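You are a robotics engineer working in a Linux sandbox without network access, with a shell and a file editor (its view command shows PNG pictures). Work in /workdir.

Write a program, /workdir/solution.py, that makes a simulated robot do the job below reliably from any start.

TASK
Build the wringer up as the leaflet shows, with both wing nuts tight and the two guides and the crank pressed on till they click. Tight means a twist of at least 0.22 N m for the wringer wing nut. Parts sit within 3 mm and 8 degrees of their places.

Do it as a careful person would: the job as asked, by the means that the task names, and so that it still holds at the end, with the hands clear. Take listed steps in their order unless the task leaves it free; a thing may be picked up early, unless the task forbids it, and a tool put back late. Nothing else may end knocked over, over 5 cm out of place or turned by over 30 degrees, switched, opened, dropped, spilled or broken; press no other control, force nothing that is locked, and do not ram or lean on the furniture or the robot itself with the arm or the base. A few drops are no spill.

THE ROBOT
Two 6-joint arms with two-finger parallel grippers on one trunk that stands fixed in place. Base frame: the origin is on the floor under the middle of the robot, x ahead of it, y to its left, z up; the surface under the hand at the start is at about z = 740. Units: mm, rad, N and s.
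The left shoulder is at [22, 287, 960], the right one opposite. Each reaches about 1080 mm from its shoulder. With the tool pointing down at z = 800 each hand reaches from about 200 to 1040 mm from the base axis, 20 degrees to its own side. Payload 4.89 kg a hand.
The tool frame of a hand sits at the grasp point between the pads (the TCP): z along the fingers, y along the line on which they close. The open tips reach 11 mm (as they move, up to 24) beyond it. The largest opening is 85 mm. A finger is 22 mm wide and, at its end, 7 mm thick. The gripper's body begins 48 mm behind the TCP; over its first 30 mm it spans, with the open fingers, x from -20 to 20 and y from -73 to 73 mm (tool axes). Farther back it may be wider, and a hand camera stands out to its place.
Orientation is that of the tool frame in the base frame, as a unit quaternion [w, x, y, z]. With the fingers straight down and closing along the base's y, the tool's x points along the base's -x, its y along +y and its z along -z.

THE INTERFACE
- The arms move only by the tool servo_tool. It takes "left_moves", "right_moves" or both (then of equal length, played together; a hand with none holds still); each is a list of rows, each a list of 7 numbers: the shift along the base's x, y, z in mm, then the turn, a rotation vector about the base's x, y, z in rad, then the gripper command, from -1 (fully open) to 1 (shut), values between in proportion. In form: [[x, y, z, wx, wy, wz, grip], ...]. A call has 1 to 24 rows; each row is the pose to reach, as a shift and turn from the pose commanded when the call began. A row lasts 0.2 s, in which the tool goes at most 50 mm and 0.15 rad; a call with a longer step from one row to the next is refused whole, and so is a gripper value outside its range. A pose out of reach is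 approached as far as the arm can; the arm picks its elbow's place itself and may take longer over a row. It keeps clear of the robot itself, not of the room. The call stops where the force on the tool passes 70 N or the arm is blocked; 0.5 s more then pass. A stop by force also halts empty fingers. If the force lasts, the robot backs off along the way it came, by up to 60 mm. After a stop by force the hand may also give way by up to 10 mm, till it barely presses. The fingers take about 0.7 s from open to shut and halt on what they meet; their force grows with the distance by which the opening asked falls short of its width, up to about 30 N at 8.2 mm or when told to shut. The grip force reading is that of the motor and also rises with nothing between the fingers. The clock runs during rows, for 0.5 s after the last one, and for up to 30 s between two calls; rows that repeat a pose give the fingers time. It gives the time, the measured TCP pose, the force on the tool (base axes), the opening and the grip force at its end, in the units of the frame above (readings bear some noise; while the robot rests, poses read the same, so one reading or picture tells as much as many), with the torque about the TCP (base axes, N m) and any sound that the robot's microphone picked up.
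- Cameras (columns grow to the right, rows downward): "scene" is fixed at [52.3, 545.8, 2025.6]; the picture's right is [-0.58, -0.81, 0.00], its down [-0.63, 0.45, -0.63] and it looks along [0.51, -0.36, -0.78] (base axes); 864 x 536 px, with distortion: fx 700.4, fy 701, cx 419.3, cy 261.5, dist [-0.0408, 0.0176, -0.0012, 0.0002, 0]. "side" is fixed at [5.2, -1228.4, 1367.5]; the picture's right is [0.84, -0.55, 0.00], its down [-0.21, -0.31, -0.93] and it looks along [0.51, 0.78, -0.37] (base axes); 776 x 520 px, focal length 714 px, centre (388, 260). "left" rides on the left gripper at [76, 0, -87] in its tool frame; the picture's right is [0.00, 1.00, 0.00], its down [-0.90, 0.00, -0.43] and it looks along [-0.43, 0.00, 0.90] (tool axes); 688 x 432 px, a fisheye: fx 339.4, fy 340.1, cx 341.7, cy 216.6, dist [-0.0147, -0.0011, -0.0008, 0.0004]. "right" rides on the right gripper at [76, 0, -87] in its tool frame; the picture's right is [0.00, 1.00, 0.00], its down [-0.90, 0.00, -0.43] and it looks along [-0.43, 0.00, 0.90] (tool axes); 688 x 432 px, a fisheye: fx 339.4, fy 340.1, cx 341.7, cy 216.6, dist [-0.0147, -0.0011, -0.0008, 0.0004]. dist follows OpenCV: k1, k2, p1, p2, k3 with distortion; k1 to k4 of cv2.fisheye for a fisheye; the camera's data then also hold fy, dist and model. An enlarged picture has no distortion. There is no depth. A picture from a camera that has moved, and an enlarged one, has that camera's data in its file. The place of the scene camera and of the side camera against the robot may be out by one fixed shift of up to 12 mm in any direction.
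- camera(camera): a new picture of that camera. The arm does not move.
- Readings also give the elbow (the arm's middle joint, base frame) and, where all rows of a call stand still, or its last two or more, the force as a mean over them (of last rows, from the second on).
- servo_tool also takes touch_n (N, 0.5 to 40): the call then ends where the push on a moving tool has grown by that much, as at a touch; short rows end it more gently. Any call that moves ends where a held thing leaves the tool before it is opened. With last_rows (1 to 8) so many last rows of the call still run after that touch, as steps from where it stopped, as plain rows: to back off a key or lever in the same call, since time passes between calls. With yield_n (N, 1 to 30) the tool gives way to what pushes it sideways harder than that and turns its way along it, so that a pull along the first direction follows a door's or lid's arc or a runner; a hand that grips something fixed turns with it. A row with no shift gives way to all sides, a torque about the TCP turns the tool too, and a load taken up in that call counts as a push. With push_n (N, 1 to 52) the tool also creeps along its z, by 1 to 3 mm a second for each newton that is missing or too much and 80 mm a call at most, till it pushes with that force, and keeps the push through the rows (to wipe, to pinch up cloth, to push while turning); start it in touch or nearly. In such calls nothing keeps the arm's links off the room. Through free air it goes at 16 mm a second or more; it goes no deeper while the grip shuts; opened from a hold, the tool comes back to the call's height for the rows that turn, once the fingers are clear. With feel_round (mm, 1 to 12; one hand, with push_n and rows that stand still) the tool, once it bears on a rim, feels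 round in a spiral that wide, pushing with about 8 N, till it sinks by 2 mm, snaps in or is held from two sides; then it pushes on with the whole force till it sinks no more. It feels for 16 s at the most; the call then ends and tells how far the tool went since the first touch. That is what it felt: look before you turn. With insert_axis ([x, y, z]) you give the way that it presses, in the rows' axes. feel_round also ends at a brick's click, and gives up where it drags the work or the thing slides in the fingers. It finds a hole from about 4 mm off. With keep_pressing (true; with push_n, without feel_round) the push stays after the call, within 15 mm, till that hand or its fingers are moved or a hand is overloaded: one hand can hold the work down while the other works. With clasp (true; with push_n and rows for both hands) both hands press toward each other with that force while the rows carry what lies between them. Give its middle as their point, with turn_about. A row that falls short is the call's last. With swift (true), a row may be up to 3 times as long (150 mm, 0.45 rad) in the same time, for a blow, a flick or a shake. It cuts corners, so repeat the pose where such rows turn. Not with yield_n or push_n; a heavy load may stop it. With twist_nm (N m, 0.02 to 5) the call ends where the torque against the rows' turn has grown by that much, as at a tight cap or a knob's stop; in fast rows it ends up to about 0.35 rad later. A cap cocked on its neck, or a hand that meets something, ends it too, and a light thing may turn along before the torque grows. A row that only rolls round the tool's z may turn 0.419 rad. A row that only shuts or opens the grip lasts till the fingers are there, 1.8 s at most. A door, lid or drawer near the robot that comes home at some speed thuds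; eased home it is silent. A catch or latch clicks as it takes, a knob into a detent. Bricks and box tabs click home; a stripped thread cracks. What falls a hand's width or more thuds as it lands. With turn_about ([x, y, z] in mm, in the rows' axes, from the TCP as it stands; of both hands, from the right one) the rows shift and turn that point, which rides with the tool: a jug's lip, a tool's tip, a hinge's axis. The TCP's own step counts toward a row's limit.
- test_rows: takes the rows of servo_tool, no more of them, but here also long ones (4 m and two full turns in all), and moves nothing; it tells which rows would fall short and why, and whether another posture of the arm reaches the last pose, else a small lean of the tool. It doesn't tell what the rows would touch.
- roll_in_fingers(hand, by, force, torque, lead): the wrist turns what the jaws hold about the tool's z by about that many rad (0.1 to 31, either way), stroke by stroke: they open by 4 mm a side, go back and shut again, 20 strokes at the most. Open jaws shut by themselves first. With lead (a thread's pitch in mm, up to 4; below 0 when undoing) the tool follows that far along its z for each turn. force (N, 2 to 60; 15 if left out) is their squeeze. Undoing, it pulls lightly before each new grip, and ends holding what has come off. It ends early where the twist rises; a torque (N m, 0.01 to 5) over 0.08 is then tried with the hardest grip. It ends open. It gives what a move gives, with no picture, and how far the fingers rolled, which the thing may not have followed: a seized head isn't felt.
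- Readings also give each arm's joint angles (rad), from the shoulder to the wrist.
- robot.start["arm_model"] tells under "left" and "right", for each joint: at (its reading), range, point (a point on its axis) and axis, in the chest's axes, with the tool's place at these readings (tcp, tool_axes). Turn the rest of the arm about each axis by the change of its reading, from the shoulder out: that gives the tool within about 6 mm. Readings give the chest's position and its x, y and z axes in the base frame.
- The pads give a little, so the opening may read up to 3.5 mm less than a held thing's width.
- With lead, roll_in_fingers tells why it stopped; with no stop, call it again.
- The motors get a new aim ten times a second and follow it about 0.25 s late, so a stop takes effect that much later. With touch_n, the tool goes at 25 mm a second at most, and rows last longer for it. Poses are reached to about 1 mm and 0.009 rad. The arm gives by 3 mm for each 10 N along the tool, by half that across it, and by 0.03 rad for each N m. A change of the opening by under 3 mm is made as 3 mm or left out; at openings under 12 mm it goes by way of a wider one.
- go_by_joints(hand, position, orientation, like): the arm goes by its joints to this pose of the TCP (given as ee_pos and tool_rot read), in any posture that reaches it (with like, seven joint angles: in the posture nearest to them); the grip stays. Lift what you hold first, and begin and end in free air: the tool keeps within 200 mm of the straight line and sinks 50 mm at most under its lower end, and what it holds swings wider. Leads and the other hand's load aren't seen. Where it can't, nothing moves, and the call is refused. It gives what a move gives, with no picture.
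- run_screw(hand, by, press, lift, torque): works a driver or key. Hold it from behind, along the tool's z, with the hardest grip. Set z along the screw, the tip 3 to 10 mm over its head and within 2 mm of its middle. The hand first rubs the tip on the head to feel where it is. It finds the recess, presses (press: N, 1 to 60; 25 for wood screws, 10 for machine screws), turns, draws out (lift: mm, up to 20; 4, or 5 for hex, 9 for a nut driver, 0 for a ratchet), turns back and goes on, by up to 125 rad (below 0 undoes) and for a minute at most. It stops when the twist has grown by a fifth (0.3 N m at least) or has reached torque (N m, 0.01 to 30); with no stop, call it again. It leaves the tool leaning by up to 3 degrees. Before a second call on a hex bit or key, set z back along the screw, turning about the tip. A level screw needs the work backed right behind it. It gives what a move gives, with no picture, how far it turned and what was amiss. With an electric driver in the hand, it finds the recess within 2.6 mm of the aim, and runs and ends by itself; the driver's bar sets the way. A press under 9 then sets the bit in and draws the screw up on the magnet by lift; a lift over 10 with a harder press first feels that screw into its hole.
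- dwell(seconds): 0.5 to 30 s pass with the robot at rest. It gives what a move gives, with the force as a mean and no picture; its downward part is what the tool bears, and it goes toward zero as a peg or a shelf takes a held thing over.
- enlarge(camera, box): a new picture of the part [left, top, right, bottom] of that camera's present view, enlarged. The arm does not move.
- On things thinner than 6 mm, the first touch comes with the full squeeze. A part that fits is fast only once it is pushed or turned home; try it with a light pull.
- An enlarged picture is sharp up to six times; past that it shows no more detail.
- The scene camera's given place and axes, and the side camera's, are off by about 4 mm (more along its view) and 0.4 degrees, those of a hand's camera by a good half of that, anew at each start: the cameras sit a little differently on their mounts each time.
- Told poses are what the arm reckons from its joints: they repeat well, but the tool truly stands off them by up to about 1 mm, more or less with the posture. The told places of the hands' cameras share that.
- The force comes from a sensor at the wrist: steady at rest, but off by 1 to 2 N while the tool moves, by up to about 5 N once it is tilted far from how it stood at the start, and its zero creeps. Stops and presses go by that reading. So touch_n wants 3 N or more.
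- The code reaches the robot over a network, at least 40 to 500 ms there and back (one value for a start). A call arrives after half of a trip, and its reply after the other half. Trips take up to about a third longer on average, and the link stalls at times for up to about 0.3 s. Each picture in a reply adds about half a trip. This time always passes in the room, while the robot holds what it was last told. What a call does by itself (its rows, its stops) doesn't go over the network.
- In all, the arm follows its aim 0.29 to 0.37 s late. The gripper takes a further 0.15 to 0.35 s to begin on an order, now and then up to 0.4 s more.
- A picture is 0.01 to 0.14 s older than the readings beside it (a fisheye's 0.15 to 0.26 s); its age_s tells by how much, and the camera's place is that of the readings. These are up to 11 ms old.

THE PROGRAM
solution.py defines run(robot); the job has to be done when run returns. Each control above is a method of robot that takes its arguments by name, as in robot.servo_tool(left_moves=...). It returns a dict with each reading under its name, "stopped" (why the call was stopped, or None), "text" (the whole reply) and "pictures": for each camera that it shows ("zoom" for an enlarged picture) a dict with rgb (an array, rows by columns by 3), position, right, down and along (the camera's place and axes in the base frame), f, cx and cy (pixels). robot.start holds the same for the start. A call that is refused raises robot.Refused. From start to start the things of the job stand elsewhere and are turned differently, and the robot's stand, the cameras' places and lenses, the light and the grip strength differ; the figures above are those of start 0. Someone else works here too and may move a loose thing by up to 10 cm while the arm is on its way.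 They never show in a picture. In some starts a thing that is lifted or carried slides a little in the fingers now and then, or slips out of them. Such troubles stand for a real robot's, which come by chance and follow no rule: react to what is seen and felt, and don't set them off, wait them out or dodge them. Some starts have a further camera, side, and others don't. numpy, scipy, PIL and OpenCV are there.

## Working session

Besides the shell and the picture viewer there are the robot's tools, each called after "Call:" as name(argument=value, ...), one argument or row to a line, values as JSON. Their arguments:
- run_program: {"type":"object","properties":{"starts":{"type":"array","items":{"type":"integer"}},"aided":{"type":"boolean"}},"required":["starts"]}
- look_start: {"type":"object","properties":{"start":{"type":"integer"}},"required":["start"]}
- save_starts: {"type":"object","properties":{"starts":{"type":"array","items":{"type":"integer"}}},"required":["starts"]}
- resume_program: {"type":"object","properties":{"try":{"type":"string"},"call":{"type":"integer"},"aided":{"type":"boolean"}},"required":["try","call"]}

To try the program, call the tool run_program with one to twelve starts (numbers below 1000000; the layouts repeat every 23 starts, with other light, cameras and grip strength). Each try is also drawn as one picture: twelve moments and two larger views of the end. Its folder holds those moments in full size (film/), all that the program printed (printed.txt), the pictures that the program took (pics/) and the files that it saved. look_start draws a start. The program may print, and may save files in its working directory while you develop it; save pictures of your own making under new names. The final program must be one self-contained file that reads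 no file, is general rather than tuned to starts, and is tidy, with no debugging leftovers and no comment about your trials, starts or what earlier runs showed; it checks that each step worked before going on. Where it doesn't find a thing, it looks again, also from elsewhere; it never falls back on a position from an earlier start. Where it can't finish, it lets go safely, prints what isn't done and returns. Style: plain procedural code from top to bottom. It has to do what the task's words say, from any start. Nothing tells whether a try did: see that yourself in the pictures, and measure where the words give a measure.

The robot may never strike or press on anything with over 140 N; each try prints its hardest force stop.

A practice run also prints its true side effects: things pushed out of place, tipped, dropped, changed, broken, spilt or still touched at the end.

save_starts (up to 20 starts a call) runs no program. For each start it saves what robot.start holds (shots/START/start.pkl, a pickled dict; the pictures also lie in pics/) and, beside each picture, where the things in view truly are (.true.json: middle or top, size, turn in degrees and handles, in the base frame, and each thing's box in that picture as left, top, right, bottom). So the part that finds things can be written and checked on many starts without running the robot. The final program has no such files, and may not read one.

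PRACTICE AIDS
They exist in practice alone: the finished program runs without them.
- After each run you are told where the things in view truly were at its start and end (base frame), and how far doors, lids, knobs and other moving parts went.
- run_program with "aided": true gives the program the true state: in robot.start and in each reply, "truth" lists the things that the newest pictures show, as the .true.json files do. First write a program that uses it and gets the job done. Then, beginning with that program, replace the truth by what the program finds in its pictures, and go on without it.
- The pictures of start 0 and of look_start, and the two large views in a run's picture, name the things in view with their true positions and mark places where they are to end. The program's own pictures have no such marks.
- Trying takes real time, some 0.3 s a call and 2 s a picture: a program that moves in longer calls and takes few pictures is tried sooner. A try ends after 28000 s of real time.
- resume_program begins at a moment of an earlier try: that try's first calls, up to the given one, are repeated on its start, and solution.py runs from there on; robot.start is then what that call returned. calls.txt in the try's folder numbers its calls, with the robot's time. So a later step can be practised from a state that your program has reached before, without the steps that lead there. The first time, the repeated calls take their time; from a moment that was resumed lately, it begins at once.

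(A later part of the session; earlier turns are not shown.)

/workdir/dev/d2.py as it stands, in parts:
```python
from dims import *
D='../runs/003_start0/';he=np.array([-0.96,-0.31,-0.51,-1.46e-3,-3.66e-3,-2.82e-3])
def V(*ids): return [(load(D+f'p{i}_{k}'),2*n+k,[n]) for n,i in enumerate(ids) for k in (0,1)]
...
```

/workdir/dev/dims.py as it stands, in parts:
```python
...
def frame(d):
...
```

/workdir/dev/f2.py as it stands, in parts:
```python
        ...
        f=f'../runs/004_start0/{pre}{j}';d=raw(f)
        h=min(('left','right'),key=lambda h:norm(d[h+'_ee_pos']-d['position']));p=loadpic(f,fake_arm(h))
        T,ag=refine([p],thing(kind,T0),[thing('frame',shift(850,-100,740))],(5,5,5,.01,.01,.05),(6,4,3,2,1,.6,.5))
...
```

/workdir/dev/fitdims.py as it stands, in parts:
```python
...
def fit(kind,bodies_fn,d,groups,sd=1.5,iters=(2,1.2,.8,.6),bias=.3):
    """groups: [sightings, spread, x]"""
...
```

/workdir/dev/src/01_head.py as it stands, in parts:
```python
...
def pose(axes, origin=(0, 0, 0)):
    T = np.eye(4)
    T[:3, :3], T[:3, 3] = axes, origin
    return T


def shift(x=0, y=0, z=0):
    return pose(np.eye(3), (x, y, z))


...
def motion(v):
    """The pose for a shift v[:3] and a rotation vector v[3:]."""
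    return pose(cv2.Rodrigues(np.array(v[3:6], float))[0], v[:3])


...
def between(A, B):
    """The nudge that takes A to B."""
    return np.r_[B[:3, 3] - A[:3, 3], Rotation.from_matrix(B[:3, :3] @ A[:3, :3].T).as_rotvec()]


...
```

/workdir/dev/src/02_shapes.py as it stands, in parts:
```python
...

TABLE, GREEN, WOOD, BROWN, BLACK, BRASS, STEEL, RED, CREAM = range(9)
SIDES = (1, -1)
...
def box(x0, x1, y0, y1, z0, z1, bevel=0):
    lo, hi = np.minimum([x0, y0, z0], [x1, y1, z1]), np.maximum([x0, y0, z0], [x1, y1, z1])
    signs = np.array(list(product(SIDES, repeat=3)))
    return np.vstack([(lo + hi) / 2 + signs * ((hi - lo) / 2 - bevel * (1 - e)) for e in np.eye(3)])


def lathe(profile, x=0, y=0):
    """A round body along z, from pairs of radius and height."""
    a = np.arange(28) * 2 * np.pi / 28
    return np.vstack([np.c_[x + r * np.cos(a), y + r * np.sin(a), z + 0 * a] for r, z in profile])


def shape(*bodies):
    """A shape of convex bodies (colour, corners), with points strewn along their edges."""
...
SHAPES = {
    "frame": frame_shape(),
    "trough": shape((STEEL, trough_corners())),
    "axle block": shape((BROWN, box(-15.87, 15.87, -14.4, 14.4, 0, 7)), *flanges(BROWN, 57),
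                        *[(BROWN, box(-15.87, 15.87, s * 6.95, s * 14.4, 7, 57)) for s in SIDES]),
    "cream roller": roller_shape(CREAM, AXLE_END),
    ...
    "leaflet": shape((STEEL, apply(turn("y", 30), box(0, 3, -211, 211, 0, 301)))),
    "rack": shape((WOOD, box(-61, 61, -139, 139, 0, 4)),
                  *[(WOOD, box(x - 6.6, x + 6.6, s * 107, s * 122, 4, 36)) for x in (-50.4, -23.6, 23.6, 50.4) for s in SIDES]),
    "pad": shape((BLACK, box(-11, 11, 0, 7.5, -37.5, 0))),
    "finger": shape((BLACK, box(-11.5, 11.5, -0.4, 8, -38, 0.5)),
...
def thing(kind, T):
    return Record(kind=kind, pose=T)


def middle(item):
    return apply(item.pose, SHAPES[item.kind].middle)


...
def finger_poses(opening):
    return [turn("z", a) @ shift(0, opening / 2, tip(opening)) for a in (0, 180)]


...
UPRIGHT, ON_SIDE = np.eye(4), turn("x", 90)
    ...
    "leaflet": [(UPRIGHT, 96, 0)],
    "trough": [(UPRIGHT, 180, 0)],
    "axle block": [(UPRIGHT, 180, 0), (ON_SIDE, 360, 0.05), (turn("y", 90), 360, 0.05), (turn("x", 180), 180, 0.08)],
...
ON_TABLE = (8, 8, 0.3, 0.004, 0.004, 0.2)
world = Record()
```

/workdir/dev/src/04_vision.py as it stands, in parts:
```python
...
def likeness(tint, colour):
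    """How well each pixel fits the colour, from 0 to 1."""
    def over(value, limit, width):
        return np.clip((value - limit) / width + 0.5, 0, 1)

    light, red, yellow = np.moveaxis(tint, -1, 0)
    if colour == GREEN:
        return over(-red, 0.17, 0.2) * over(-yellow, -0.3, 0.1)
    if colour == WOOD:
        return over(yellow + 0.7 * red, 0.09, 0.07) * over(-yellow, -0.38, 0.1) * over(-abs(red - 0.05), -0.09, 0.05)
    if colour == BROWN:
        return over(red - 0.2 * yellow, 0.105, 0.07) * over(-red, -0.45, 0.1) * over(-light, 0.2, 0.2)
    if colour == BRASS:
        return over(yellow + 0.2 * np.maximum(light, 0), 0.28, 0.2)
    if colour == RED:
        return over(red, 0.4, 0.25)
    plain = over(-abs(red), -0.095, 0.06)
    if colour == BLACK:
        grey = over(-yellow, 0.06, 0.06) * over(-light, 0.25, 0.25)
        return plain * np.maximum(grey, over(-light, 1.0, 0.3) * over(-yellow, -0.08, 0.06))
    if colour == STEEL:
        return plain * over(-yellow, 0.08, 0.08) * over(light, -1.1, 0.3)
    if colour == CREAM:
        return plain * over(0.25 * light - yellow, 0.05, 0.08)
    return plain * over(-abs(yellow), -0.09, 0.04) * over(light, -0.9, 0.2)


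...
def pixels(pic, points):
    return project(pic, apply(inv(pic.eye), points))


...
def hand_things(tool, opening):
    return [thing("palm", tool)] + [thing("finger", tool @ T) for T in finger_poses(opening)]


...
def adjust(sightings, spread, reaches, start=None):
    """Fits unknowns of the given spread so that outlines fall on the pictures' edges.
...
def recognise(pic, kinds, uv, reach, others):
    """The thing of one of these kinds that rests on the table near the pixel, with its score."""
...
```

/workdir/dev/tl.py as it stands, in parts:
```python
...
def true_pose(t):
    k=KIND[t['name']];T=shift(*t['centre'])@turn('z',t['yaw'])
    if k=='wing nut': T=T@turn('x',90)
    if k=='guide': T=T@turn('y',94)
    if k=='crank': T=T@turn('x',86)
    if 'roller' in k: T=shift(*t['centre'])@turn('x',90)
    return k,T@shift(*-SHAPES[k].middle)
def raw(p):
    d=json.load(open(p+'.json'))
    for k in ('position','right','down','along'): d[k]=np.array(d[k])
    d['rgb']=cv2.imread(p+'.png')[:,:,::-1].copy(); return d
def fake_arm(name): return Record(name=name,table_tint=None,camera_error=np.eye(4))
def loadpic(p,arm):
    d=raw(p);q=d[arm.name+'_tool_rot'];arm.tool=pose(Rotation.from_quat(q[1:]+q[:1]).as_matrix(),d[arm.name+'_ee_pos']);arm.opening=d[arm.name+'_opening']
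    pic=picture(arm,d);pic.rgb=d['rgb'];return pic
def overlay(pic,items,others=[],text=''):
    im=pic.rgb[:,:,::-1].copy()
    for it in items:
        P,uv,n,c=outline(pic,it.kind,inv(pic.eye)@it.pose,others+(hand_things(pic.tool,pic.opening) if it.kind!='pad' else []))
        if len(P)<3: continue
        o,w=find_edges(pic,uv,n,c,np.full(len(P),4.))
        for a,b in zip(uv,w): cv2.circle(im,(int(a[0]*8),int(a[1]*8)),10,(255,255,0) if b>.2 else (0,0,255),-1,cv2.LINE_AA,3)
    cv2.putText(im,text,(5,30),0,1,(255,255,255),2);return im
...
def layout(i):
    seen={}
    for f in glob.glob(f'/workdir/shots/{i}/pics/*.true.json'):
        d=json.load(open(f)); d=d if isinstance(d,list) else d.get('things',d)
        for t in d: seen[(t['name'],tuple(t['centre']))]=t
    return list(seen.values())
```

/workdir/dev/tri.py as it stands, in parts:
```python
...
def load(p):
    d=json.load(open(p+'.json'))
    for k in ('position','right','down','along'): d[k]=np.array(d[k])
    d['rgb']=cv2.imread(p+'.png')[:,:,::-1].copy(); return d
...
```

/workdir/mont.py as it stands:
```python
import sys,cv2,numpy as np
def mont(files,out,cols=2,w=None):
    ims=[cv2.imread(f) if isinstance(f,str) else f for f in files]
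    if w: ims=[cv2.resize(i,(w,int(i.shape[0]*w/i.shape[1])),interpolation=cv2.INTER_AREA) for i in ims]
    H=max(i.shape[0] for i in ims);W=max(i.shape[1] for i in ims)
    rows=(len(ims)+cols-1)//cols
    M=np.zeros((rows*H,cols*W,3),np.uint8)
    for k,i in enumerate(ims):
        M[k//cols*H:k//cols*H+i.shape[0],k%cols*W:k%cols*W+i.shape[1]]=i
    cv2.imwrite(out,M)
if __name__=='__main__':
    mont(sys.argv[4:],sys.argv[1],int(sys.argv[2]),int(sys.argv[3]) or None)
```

View /workdir/pics/m1.png

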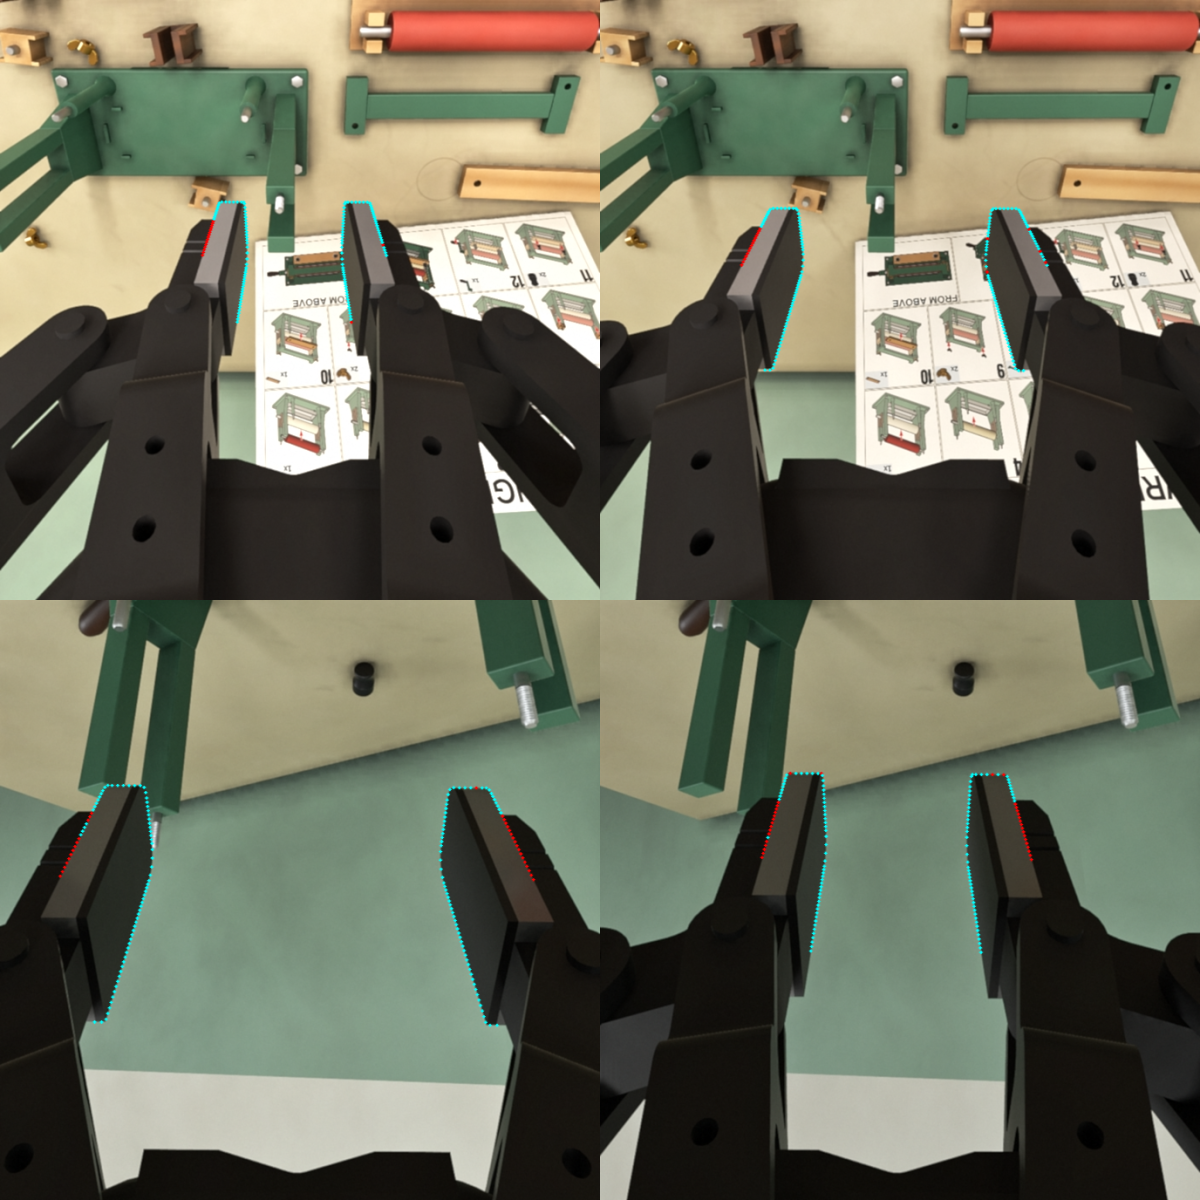

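```bash
cd /workdir/dev && python3 - <<'E'
p='src/02_shapes.py';s=open(p).read()
a=s.index('    "pad": shape');b=s.index('    "palm"')
s=s[:a]+'''    "pad": shape((BLACK, np.array([[s * x, y, z] for s in SIDES for y in (0.05, 6.7) for x, z in
                                   [(11, -38), (11, -5.3), (10.65, -3.5), (9.6, -1.95), (8.1, -0.9), (6.25, -0.55)]]))),
    "finger": shape((BLACK, np.vstack([box(-7.5, 7.5, 7, 11.5, -30, -4), box(-9, 9, 7, 15, -50, -38)])),
                    (BLACK, np.vstack([box(-20, 20, 1, 32, -55, -40), box(-20, 20, -12, 40, -75, -75)]))),
'''+s[b:]
s=s.replace('''    "trough": [(UPRIGHT, 180, 0)],''','''    "rack": [(UPRIGHT, 180, 0)],
    "trough": [(UPRIGHT, 180, 0)],''')
s=s.replace("RED, CREAM = range(9)","RED, CREAM, TIMBER = range(10)").replace('shape((WOOD, box(-61','shape((TIMBER, box(-61').replace('[(WOOD, box(x - 6.6','[(TIMBER, box(x - 6.6')
open(p,'w').write(s)
p='src/04_vision.py';s=open(p).read()
s=s.replace('''[thing("finger", tool @ T) for T in finger_poses(opening)]''','''[thing(kind, tool @ T) for T in finger_poses(opening) for kind in ("pad", "finger")]''')
s=s.replace('''    if colour == BRASS:''','''    if colour == TIMBER:
        return np.minimum(1, likeness(tint, WOOD) + likeness(tint, BROWN))
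    if colour == BRASS:''')
open(p,'w').write(s)
E
cat > src/06_survey.py <<'E'
# ---------------------------------------------------------------- finding things

def calibrate(frame, views, finger_views):
    """How a hand camera truly sits, and the frame's pose, from views of the frame and of the fingers."""
    sightings = [(pic, "frame", lambda x, pic=pic, k=12 + 6 * k:
                  inv(pic.told @ motion(x[:6] + x[k:k + 6])) @ frame.pose @ motion(x[6:12]),
                  hand_things(pic.tool, pic.opening)) for k, pic in enumerate(views)]
    sightings += [(pic, "pad", lambda x, pic=pic, T=T: inv(pic.told @ motion(x[:6])) @ pic.tool @ T,
                   [thing("finger", pic.tool @ T)]) for pic in finger_views for T in finger_poses(pic.opening)]
    spread = [2] * 3 + [0.004] * 3 + [10, 10, 1, 0.001, 0.001, 0.05] + ([0.3] * 3 + [0.0005] * 3) * len(views)
    x, agree = adjust(sightings, spread, (8, 5, 4, 3, 2, 1, 0.6, 0.4))
    return motion(x[:6]), frame.pose @ motion(x[6:12]), agree


E
cat > c4.py <<'E'
from tl import *
import pickle,time
world.table_z=740;ims=[];cal={}
for D in sorted(glob.glob('../runs/00[56]_start*/')):
    tr=json.load(open(D+'truth.json'));fy=tr[4]['centre'][1]-330;fr=thing('frame',shift(850,fy,740));arms={h:fake_arm(h) for h in('left','right')}
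    for h,arm in arms.items():
        if '005' in D: loadpic(D+('s1' if h=='right' else 's3'),arm)
        C=[loadpic(f[:-4],arm) for f in sorted(glob.glob(D+f'c{h}?.png'))];G=[loadpic(D+f'g{h}{j}',arm) for j in range(2)]
        arm.camera_error,F,ag=calibrate(fr,C,G);print(D[-12:],h[0],between(np.eye(4),arm.camera_error)*[1,1,1,1e3,1e3,1e3],F[:3,3],round(ag,2))
    cal[D]=arms
pickle.dump(cal,open('cal2.pkl','wb'))
E
python3 c4.py
cat > c5.py <<'E'
from tl import *
import pickle,time
world.table_z=740;ims=[];cal=pickle.load(open('cal2.pkl','rb'));R={}
ALT={'spring':['spring','guide'],'guide':['spring','guide']}
for D in sorted(glob.glob('../runs/005_start*/')):
    tr=json.load(open(D+'truth.json'));fy=tr[4]['centre'][1]-330;fr=thing('frame',shift(850,fy,740));arms=cal[D]
    for i,t in enumerate(tr):
        k,T=true_pose(t);p=loadpic(D+f'p{i}',arms['right' if t['centre'][1]<=150 else 'left']);t0=time.time()
        sc,it=recognise(p,ALT.get(k,[k]),pixels(p,np.array(t['centre'])+[4,-4,0]),max(12,SHAPES[k].radius/3),[fr])
        e=middle(it)-t['centre'] if it else np.ones(3)*99;ax=0 if k not in('spring','guide','red roller','cream roller') else 2
        ang=np.degrees(np.arccos(np.clip(it.pose[:3,ax]@T[:3,ax],-1,1))) if it else 99
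        R.setdefault(k,[]).append(f'{sc:.2f}/{norm(e[:2]):.1f}/{e[2]:.0f}/{ang:.0f}')
        if sc<.6 or norm(e)>3: ims.append(overlay(p,[it] if it else [],[fr],f'{k} {sc:.2f} {norm(e):.1f}'))
        R[k+' t']=round(time.time()-t0,1)
for k,v in R.items():
    if isinstance(v,list): print(k,R[k+' t'],*v)
if ims: mont(ims[:20],'../pics/m1.png',5,360)
E
time python3 c5.py
```

```text
005_start10/ l [ 0.06  1.49  3.97 -6.88 -0.99 -1.12] [850.82  49.73 739.84] 0.68
005_start10/ r [ 1.34 -0.95  3.37  2.59  0.27 -5.34] [849.87  50.31 739.42] 0.66
005_start11/ l [-2.86  0.52 -1.43 -2.72 -2.7   3.02] [850.55  50.44 739.25] 0.68
005_start11/ r [-0.6  -2.44 -3.09 -3.33  2.83 -5.19] [850.6   49.97 740.27] 0.67
005_start14/ l [-1.3   1.53 -0.56  0.81 -2.72  3.4 ] [850.52 -50.68 740.18] 0.65
005_start14/ r [ 0.96 -0.63  3.56 -1.35 -0.67  1.63] [850.06 -50.01 740.84] 0.65
005_start17/ l [ 0.47  0.91 -0.6  -2.3  -2.06  1.17] [850.44 -99.4  740.12] 0.66
005_start17/ r [-0.62  0.2   1.07  2.14  2.2  -0.93] [850.93 -99.98 740.27] 0.67
005_start23/ l [-2.13 -0.78 -0.51 -2.76 -2.31  1.14] [ 849.56 -101.36  740.62] 0.68
005_start23/ r [-2.17  3.96 -1.5   2.16 -7.38 -3.03] [ 849.54 -100.27  739.97] 0.65
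/005_start8/ l [-1.03  0.75 -3.77  0.73 -4.42  0.95] [849.42 349.55 739.86] 0.68
/005_start8/ r [ 0.74  1.63  1.13 -1.33  1.13  0.63] [849.2  349.57 739.58] 0.66
/006_start0/ l [-1.14 -2.85 -0.55  1.   -0.87 -8.44] [849.98 -99.1  740.85] 0.69
/006_start0/ r [-1.75  0.03  2.06 -2.07 -2.56 -2.95] [849.11 -98.53 741.84] 0.67
006_start10/ l [-0.32  2.2   3.41 -6.65 -0.88 -2.13] [850.55  50.08 740.54] 0.69
006_start10/ r [ 2.33 -1.01  2.57  2.17 -1.39 -3.27] [849.75  50.34 739.87] 0.69
trough 0.1 0.83/0.3/-0/0 0.99/0.8/-0/0 0.97/0.3/-0/180 0.69/2.8/-0/1 0.75/1.8/-0/180 0.99/1.1/-0/0
axle block 0.3 0.76/0.3/0/179 0.77/0.7/0/0 0.81/1.2/0/1 0.78/0.9/0/180 0.68/0.1/0/180 0.77/1.0/0/0 0.86/1.4/0/1 0.60/1.2/0/180 0.71/0.5/0/1 0.64/1.4/0/0 0.77/0.7/0/180 0.68/1.6/0/0
cream roller 0.7 0.68/1.1/-0/0 0.65/0.8/-0/0 0.68/1.2/-0/0 0.65/1.2/-0/0 0.67/0.5/-0/0 0.68/0.4/-0/0
red roller 0.3 0.93/0.9/-0/0 0.92/0.4/-0/0 0.96/0.8/-0/0 0.91/0.8/-0/0 0.93/0.5/-0/0 0.93/0.8/-0/0
pressure block 0.3 0.90/0.9/0/180 0.90/0.0/0/180 0.89/0.8/0/180 0.85/1.2/0/180 0.92/0.8/0/180 0.82/0.4/0/0 0.82/0.3/0/1 0.81/0.8/0/180 0.81/0.7/0/0 0.86/0.6/0/180 0.89/1.0/0/0 0.87/1.0/0/0
spring 0.1 0.91/0.3/-1/0 0.76/0.6/-1/0 0.74/0.5/-1/0 0.89/1.0/-1/0 0.93/1.3/-1/0 0.92/1.5/-1/0 0.56/1.3/-1/0 0.89/1.3/-1/0 0.91/1.2/-1/0 0.81/0.9/-1/0 0.76/1.3/-1/0 0.70/1.1/-1/0
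yoke 0.1 0.95/0.8/-0/0 0.90/1.6/-0/180 0.95/0.9/-0/0 0.94/0.2/-0/0 0.96/1.2/0/179 0.94/0.2/-0/0
feed board 0.1 0.98/1.3/0/180 0.97/1.7/0/0 0.99/1.6/-0/180 1.00/1.0/0/180 0.99/0.6/-0/180 0.99/1.2/-0/0
wing nut 0.2 0.91/0.5/-0/0 0.93/1.3/-0/0 0.83/1.0/-0/0 0.91/0.6/-0/0 0.87/0.9/-0/0 0.87/0.4/-0/0 0.96/1.0/-0/0 0.96/0.7/-0/0 0.85/1.1/-0/1 0.91/0.2/-0/0 0.88/0.9/-0/0 0.92/1.1/-0/0
guide 0.2 0.86/1.0/-0/1 0.77/1.0/-0/1 0.87/0.1/-0/1 0.94/1.4/-0/1 0.89/2.7/-0/2 0.92/1.7/-0/0 0.93/1.0/-0/1 0.90/1.2/-0/1 0.95/0.6/-0/1 0.91/0.4/-0/1 0.96/0.7/-0/0 0.91/1.4/-0/1
crank 0.1 0.86/2.9/1/0 0.76/1.7/1/1 0.85/1.9/1/0 0.83/1.5/1/1 0.88/1.3/1/0 0.79/2.5/1/1
real	0m23.849s
user	0m24.403s
sys	0m0.120s
```

View /workdir/pics/m1.png

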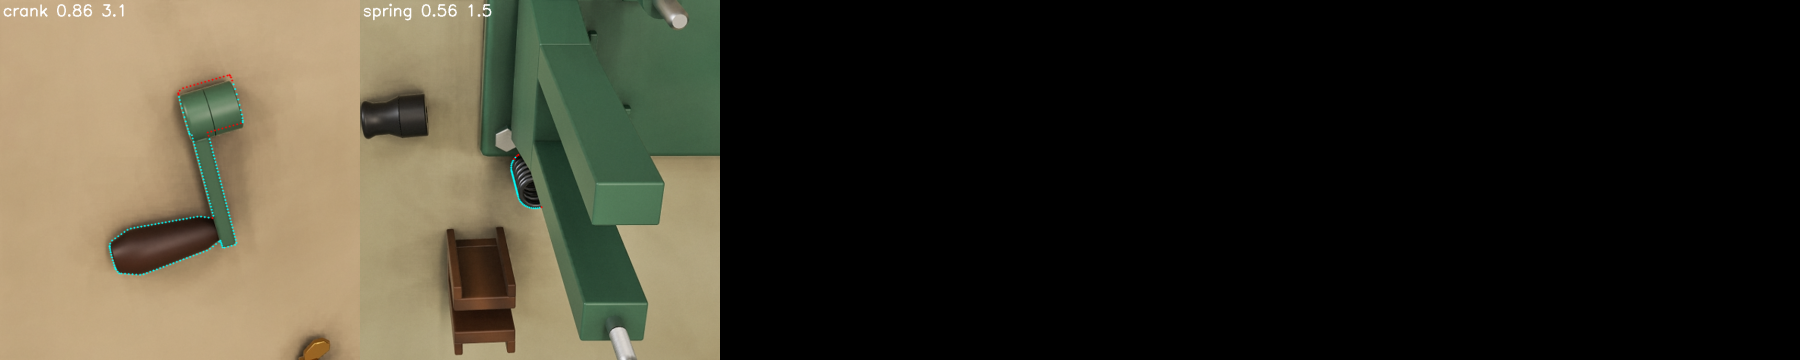

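```bash
cd /workdir/dev && cat > f4.py <<'E'
from fitdims import *
import pickle
world.table_z=740;cal=pickle.load(open('cal2.pkl','rb'))
print({(t['name'],tuple(t['size'])) for i in range(20) for t in layout(i)})
def W(f): return lambda d:f(Record(**d))
M={'crank':(W(lambda d:[(GREEN,lathe([(d.r,0),(d.r,d.h-2),(d.r-1.5,d.h)])),(GREEN,box(0,d.L,-d.w,d.w,d.a0,d.a1)),(BROWN,lathe([(d.r0,d.a1),(d.r1,32),(d.r2,d.z2),(d.r3,d.z3-1),(d.r3-2,d.z3)],d.hx))]),dict(r=12,h=26,L=74,w=7.2,a0=17.5,a1=24.8,r0=5.9,r1=8.9,r2=12.3,z2=68.3,r3=8.5,z3=80.3,hx=66),(8,8,.5,.05,.02,.2)),
'trough':(W(lambda d:[(STEEL,np.array([[k*(d.x-a),s*(d.y-b),z] for a,b in[(0,5),(.7,2.5),(2.5,.7),(5,0)] for k in SIDES for s in SIDES for z in(0,d.h)]))]),dict(x=90,y=27.5,h=24),ON_TABLE),
'spring':(W(lambda d:[(BLACK,lathe([(d.r-1,.3),(d.r,1.5),(d.r,d.h-1.2),(d.r-1,d.h)]))]),dict(r=9.5,h=31),ON_TABLE),
'guide':(W(lambda d:[(BLACK,lathe([(d.r0,0),(d.r0,d.z1),(d.r2,20)])),(BLACK,lathe([(d.r2,20),(d.r3,25)])),(BLACK,lathe([(d.r3,25),(d.r4,30),(d.r5,d.h-1),(8.5,d.h)]))]),dict(r0=11,z1=13.1,r2=8.45,r3=8.15,r4=9.5,r5=9.85,h=33.1),(8,8,.3,.03,.03,.2)),
'axle block':(W(lambda d:[(BROWN,box(-d.x,d.x,-d.c,d.c,0,d.f))]+[(BROWN,box(k*d.i,k*d.x,s*d.c,s*d.y,0,d.h)) for k in SIDES for s in SIDES]+[(BROWN,box(-d.x,d.x,s*d.s,s*d.c,d.f,d.h)) for s in SIDES]),dict(x=15.87,c=14.4,f=7,i=11.85,y=21.5,h=57,s=6.95),ON_TABLE),
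'pressure block':(W(lambda d:[(WOOD,box(-d.x,d.x,-d.c,d.c,0,d.h))]+[(WOOD,box(k*d.i,k*d.x,s*d.c,s*d.y,0,d.h)) for k in SIDES for s in SIDES]+[(STEEL,lathe([(d.r,d.h),(d.r,d.p-2),(3.5,d.p)]))]),dict(x=15.87,c=14.4,i=11.85,y=21.5,h=29.4,r=5,p=41.1),ON_TABLE),
'yoke':(W(lambda d:[(GREEN,box(-d.i,d.i,-d.b,d.b,0,d.h,.5))]+[(GREEN,box(s*d.i,s*d.o,-d.w,d.w,0,d.h,.5)) for s in SIDES]),dict(i=108,b=15,h=12,o=131,w=34),ON_TABLE),
}
ims=[]
for kind,(fb,d,sp) in M.items():
    groups=[]
    for D in sorted(glob.glob('../runs/005_start*/'))+['../runs/003_start0/']:
        D2=D.replace('003','006');tr=json.load(open(D2+'truth.json'));fy=tr[4]['centre'][1]-330;fr=thing('frame',shift(850,fy,740));arms=cal[D2]
        for i,t in enumerate(tr):
            k,T=true_pose(t)
            if k!=kind: continue
            for f in glob.glob(D+f'p{i}.png')+glob.glob(D+f'p{i}_?.png'):
                r=raw(f[:-4]);p=loadpic(f[:-4],arms[min(arms,key=lambda h:norm(r[h+'_ee_pos']-r['position']))])
                sc,it=recognise(p,[k],pixels(p,np.array(t['centre'])),12,[fr]);A=shift(*middle(it))
                groups.append([[(p,k,lambda x,M=inv(p.eye)@A,R=inv(A)@it.pose:M@motion(x)@R,[fr]+hand_things(p.tool,p.opening))],sp,np.zeros(6)])
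    fit(kind,fb,d,groups,iters=(3,2,1.2,.8,.6),bias=.1)
    if kind in('crank','guide'): print(np.array([(G[0][0][0].eye@G[0][0][2](G[2]))[2] for G in groups]).mean(0)*[57.3,1,57.3,1])
    for G in groups[:4] if kind in('crank','trough') else groups[-1:]:
        p=G[0][0][0];ims.append(overlay(p,[thing(kind,p.eye@G[0][0][2](G[2]))]))
mont(ims,'../pics/m1.png',5,380)
E
time python3 f4.py
```

```text
{('forked axle block', (32.0, 43.0, 57.0)), ('pale pressure block', (32.0, 43.0, 41.0)), ('green top yoke', (262.0, 68.0, 12.0)), ('beech feed board', (206.0, 42.0, 12.0)), ('drip trough', (180.0, 55.0, 24.0)), ('black cloth guide', (22.0, 22.0, 33.0)), ('steel coil spring', (19.0, 19.0, 32.0)), ('wringer crank', (90.0, 24.0, 80.0)), ('wringer wing nut', (34.0, 16.0, 19.0)), ('cream driven roller', (40.0, 40.0, 293.0)), ('red top roller', (40.0, 40.0, 266.0))}
crank r=11.76(0.06) h=25.91(0.12) L=72.20(0.22) w=6.76(0.13) a0=17.43(0.12) a1=24.75(0.12) r0=5.40(0.29) r1=8.73(0.09) r2=12.15(0.08) z2=68.15(0.43) r3=8.38(0.18) z3=79.83(0.17) hx=64.80(0.19) bias -0.03 med mm 0.107
[ -1.69   1.     4.29 751.9 ]
trough x=89.52(0.16) y=26.82(0.07) h=24.67(0.62) bias -0.0 med mm 0.131
spring r=9.32(0.03) h=31.07(0.19) bias -0.04 med mm 0.094
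guide r0=10.72(0.05) z1=13.08(0.31) r2=8.18(0.09) r3=8.05(0.09) r4=9.42(0.11) r5=9.70(0.10) h=32.66(0.10) bias -0.09 med mm 0.104
[  0.03   1.    -3.1  751.61]
axle block x=15.63(0.03) c=14.09(0.05) f=7.42(0.42) i=11.79(0.04) y=21.31(0.03) h=57.18(0.15) s=7.00(0.05) bias -0.03 med mm 0.087
pressure block x=15.69(0.03) c=14.29(0.05) i=11.79(0.04) y=21.34(0.03) h=29.43(0.13) r=3.49(0.06) p=41.17(0.16) bias -0.06 med mm 0.082
yoke i=107.35(0.13) b=14.24(0.10) h=12.86(0.43) o=130.84(0.15) w=33.77(0.12) bias -0.0 med mm 0.079
real	0m25.946s
user	0m26.993s
sys	0m0.308s
```

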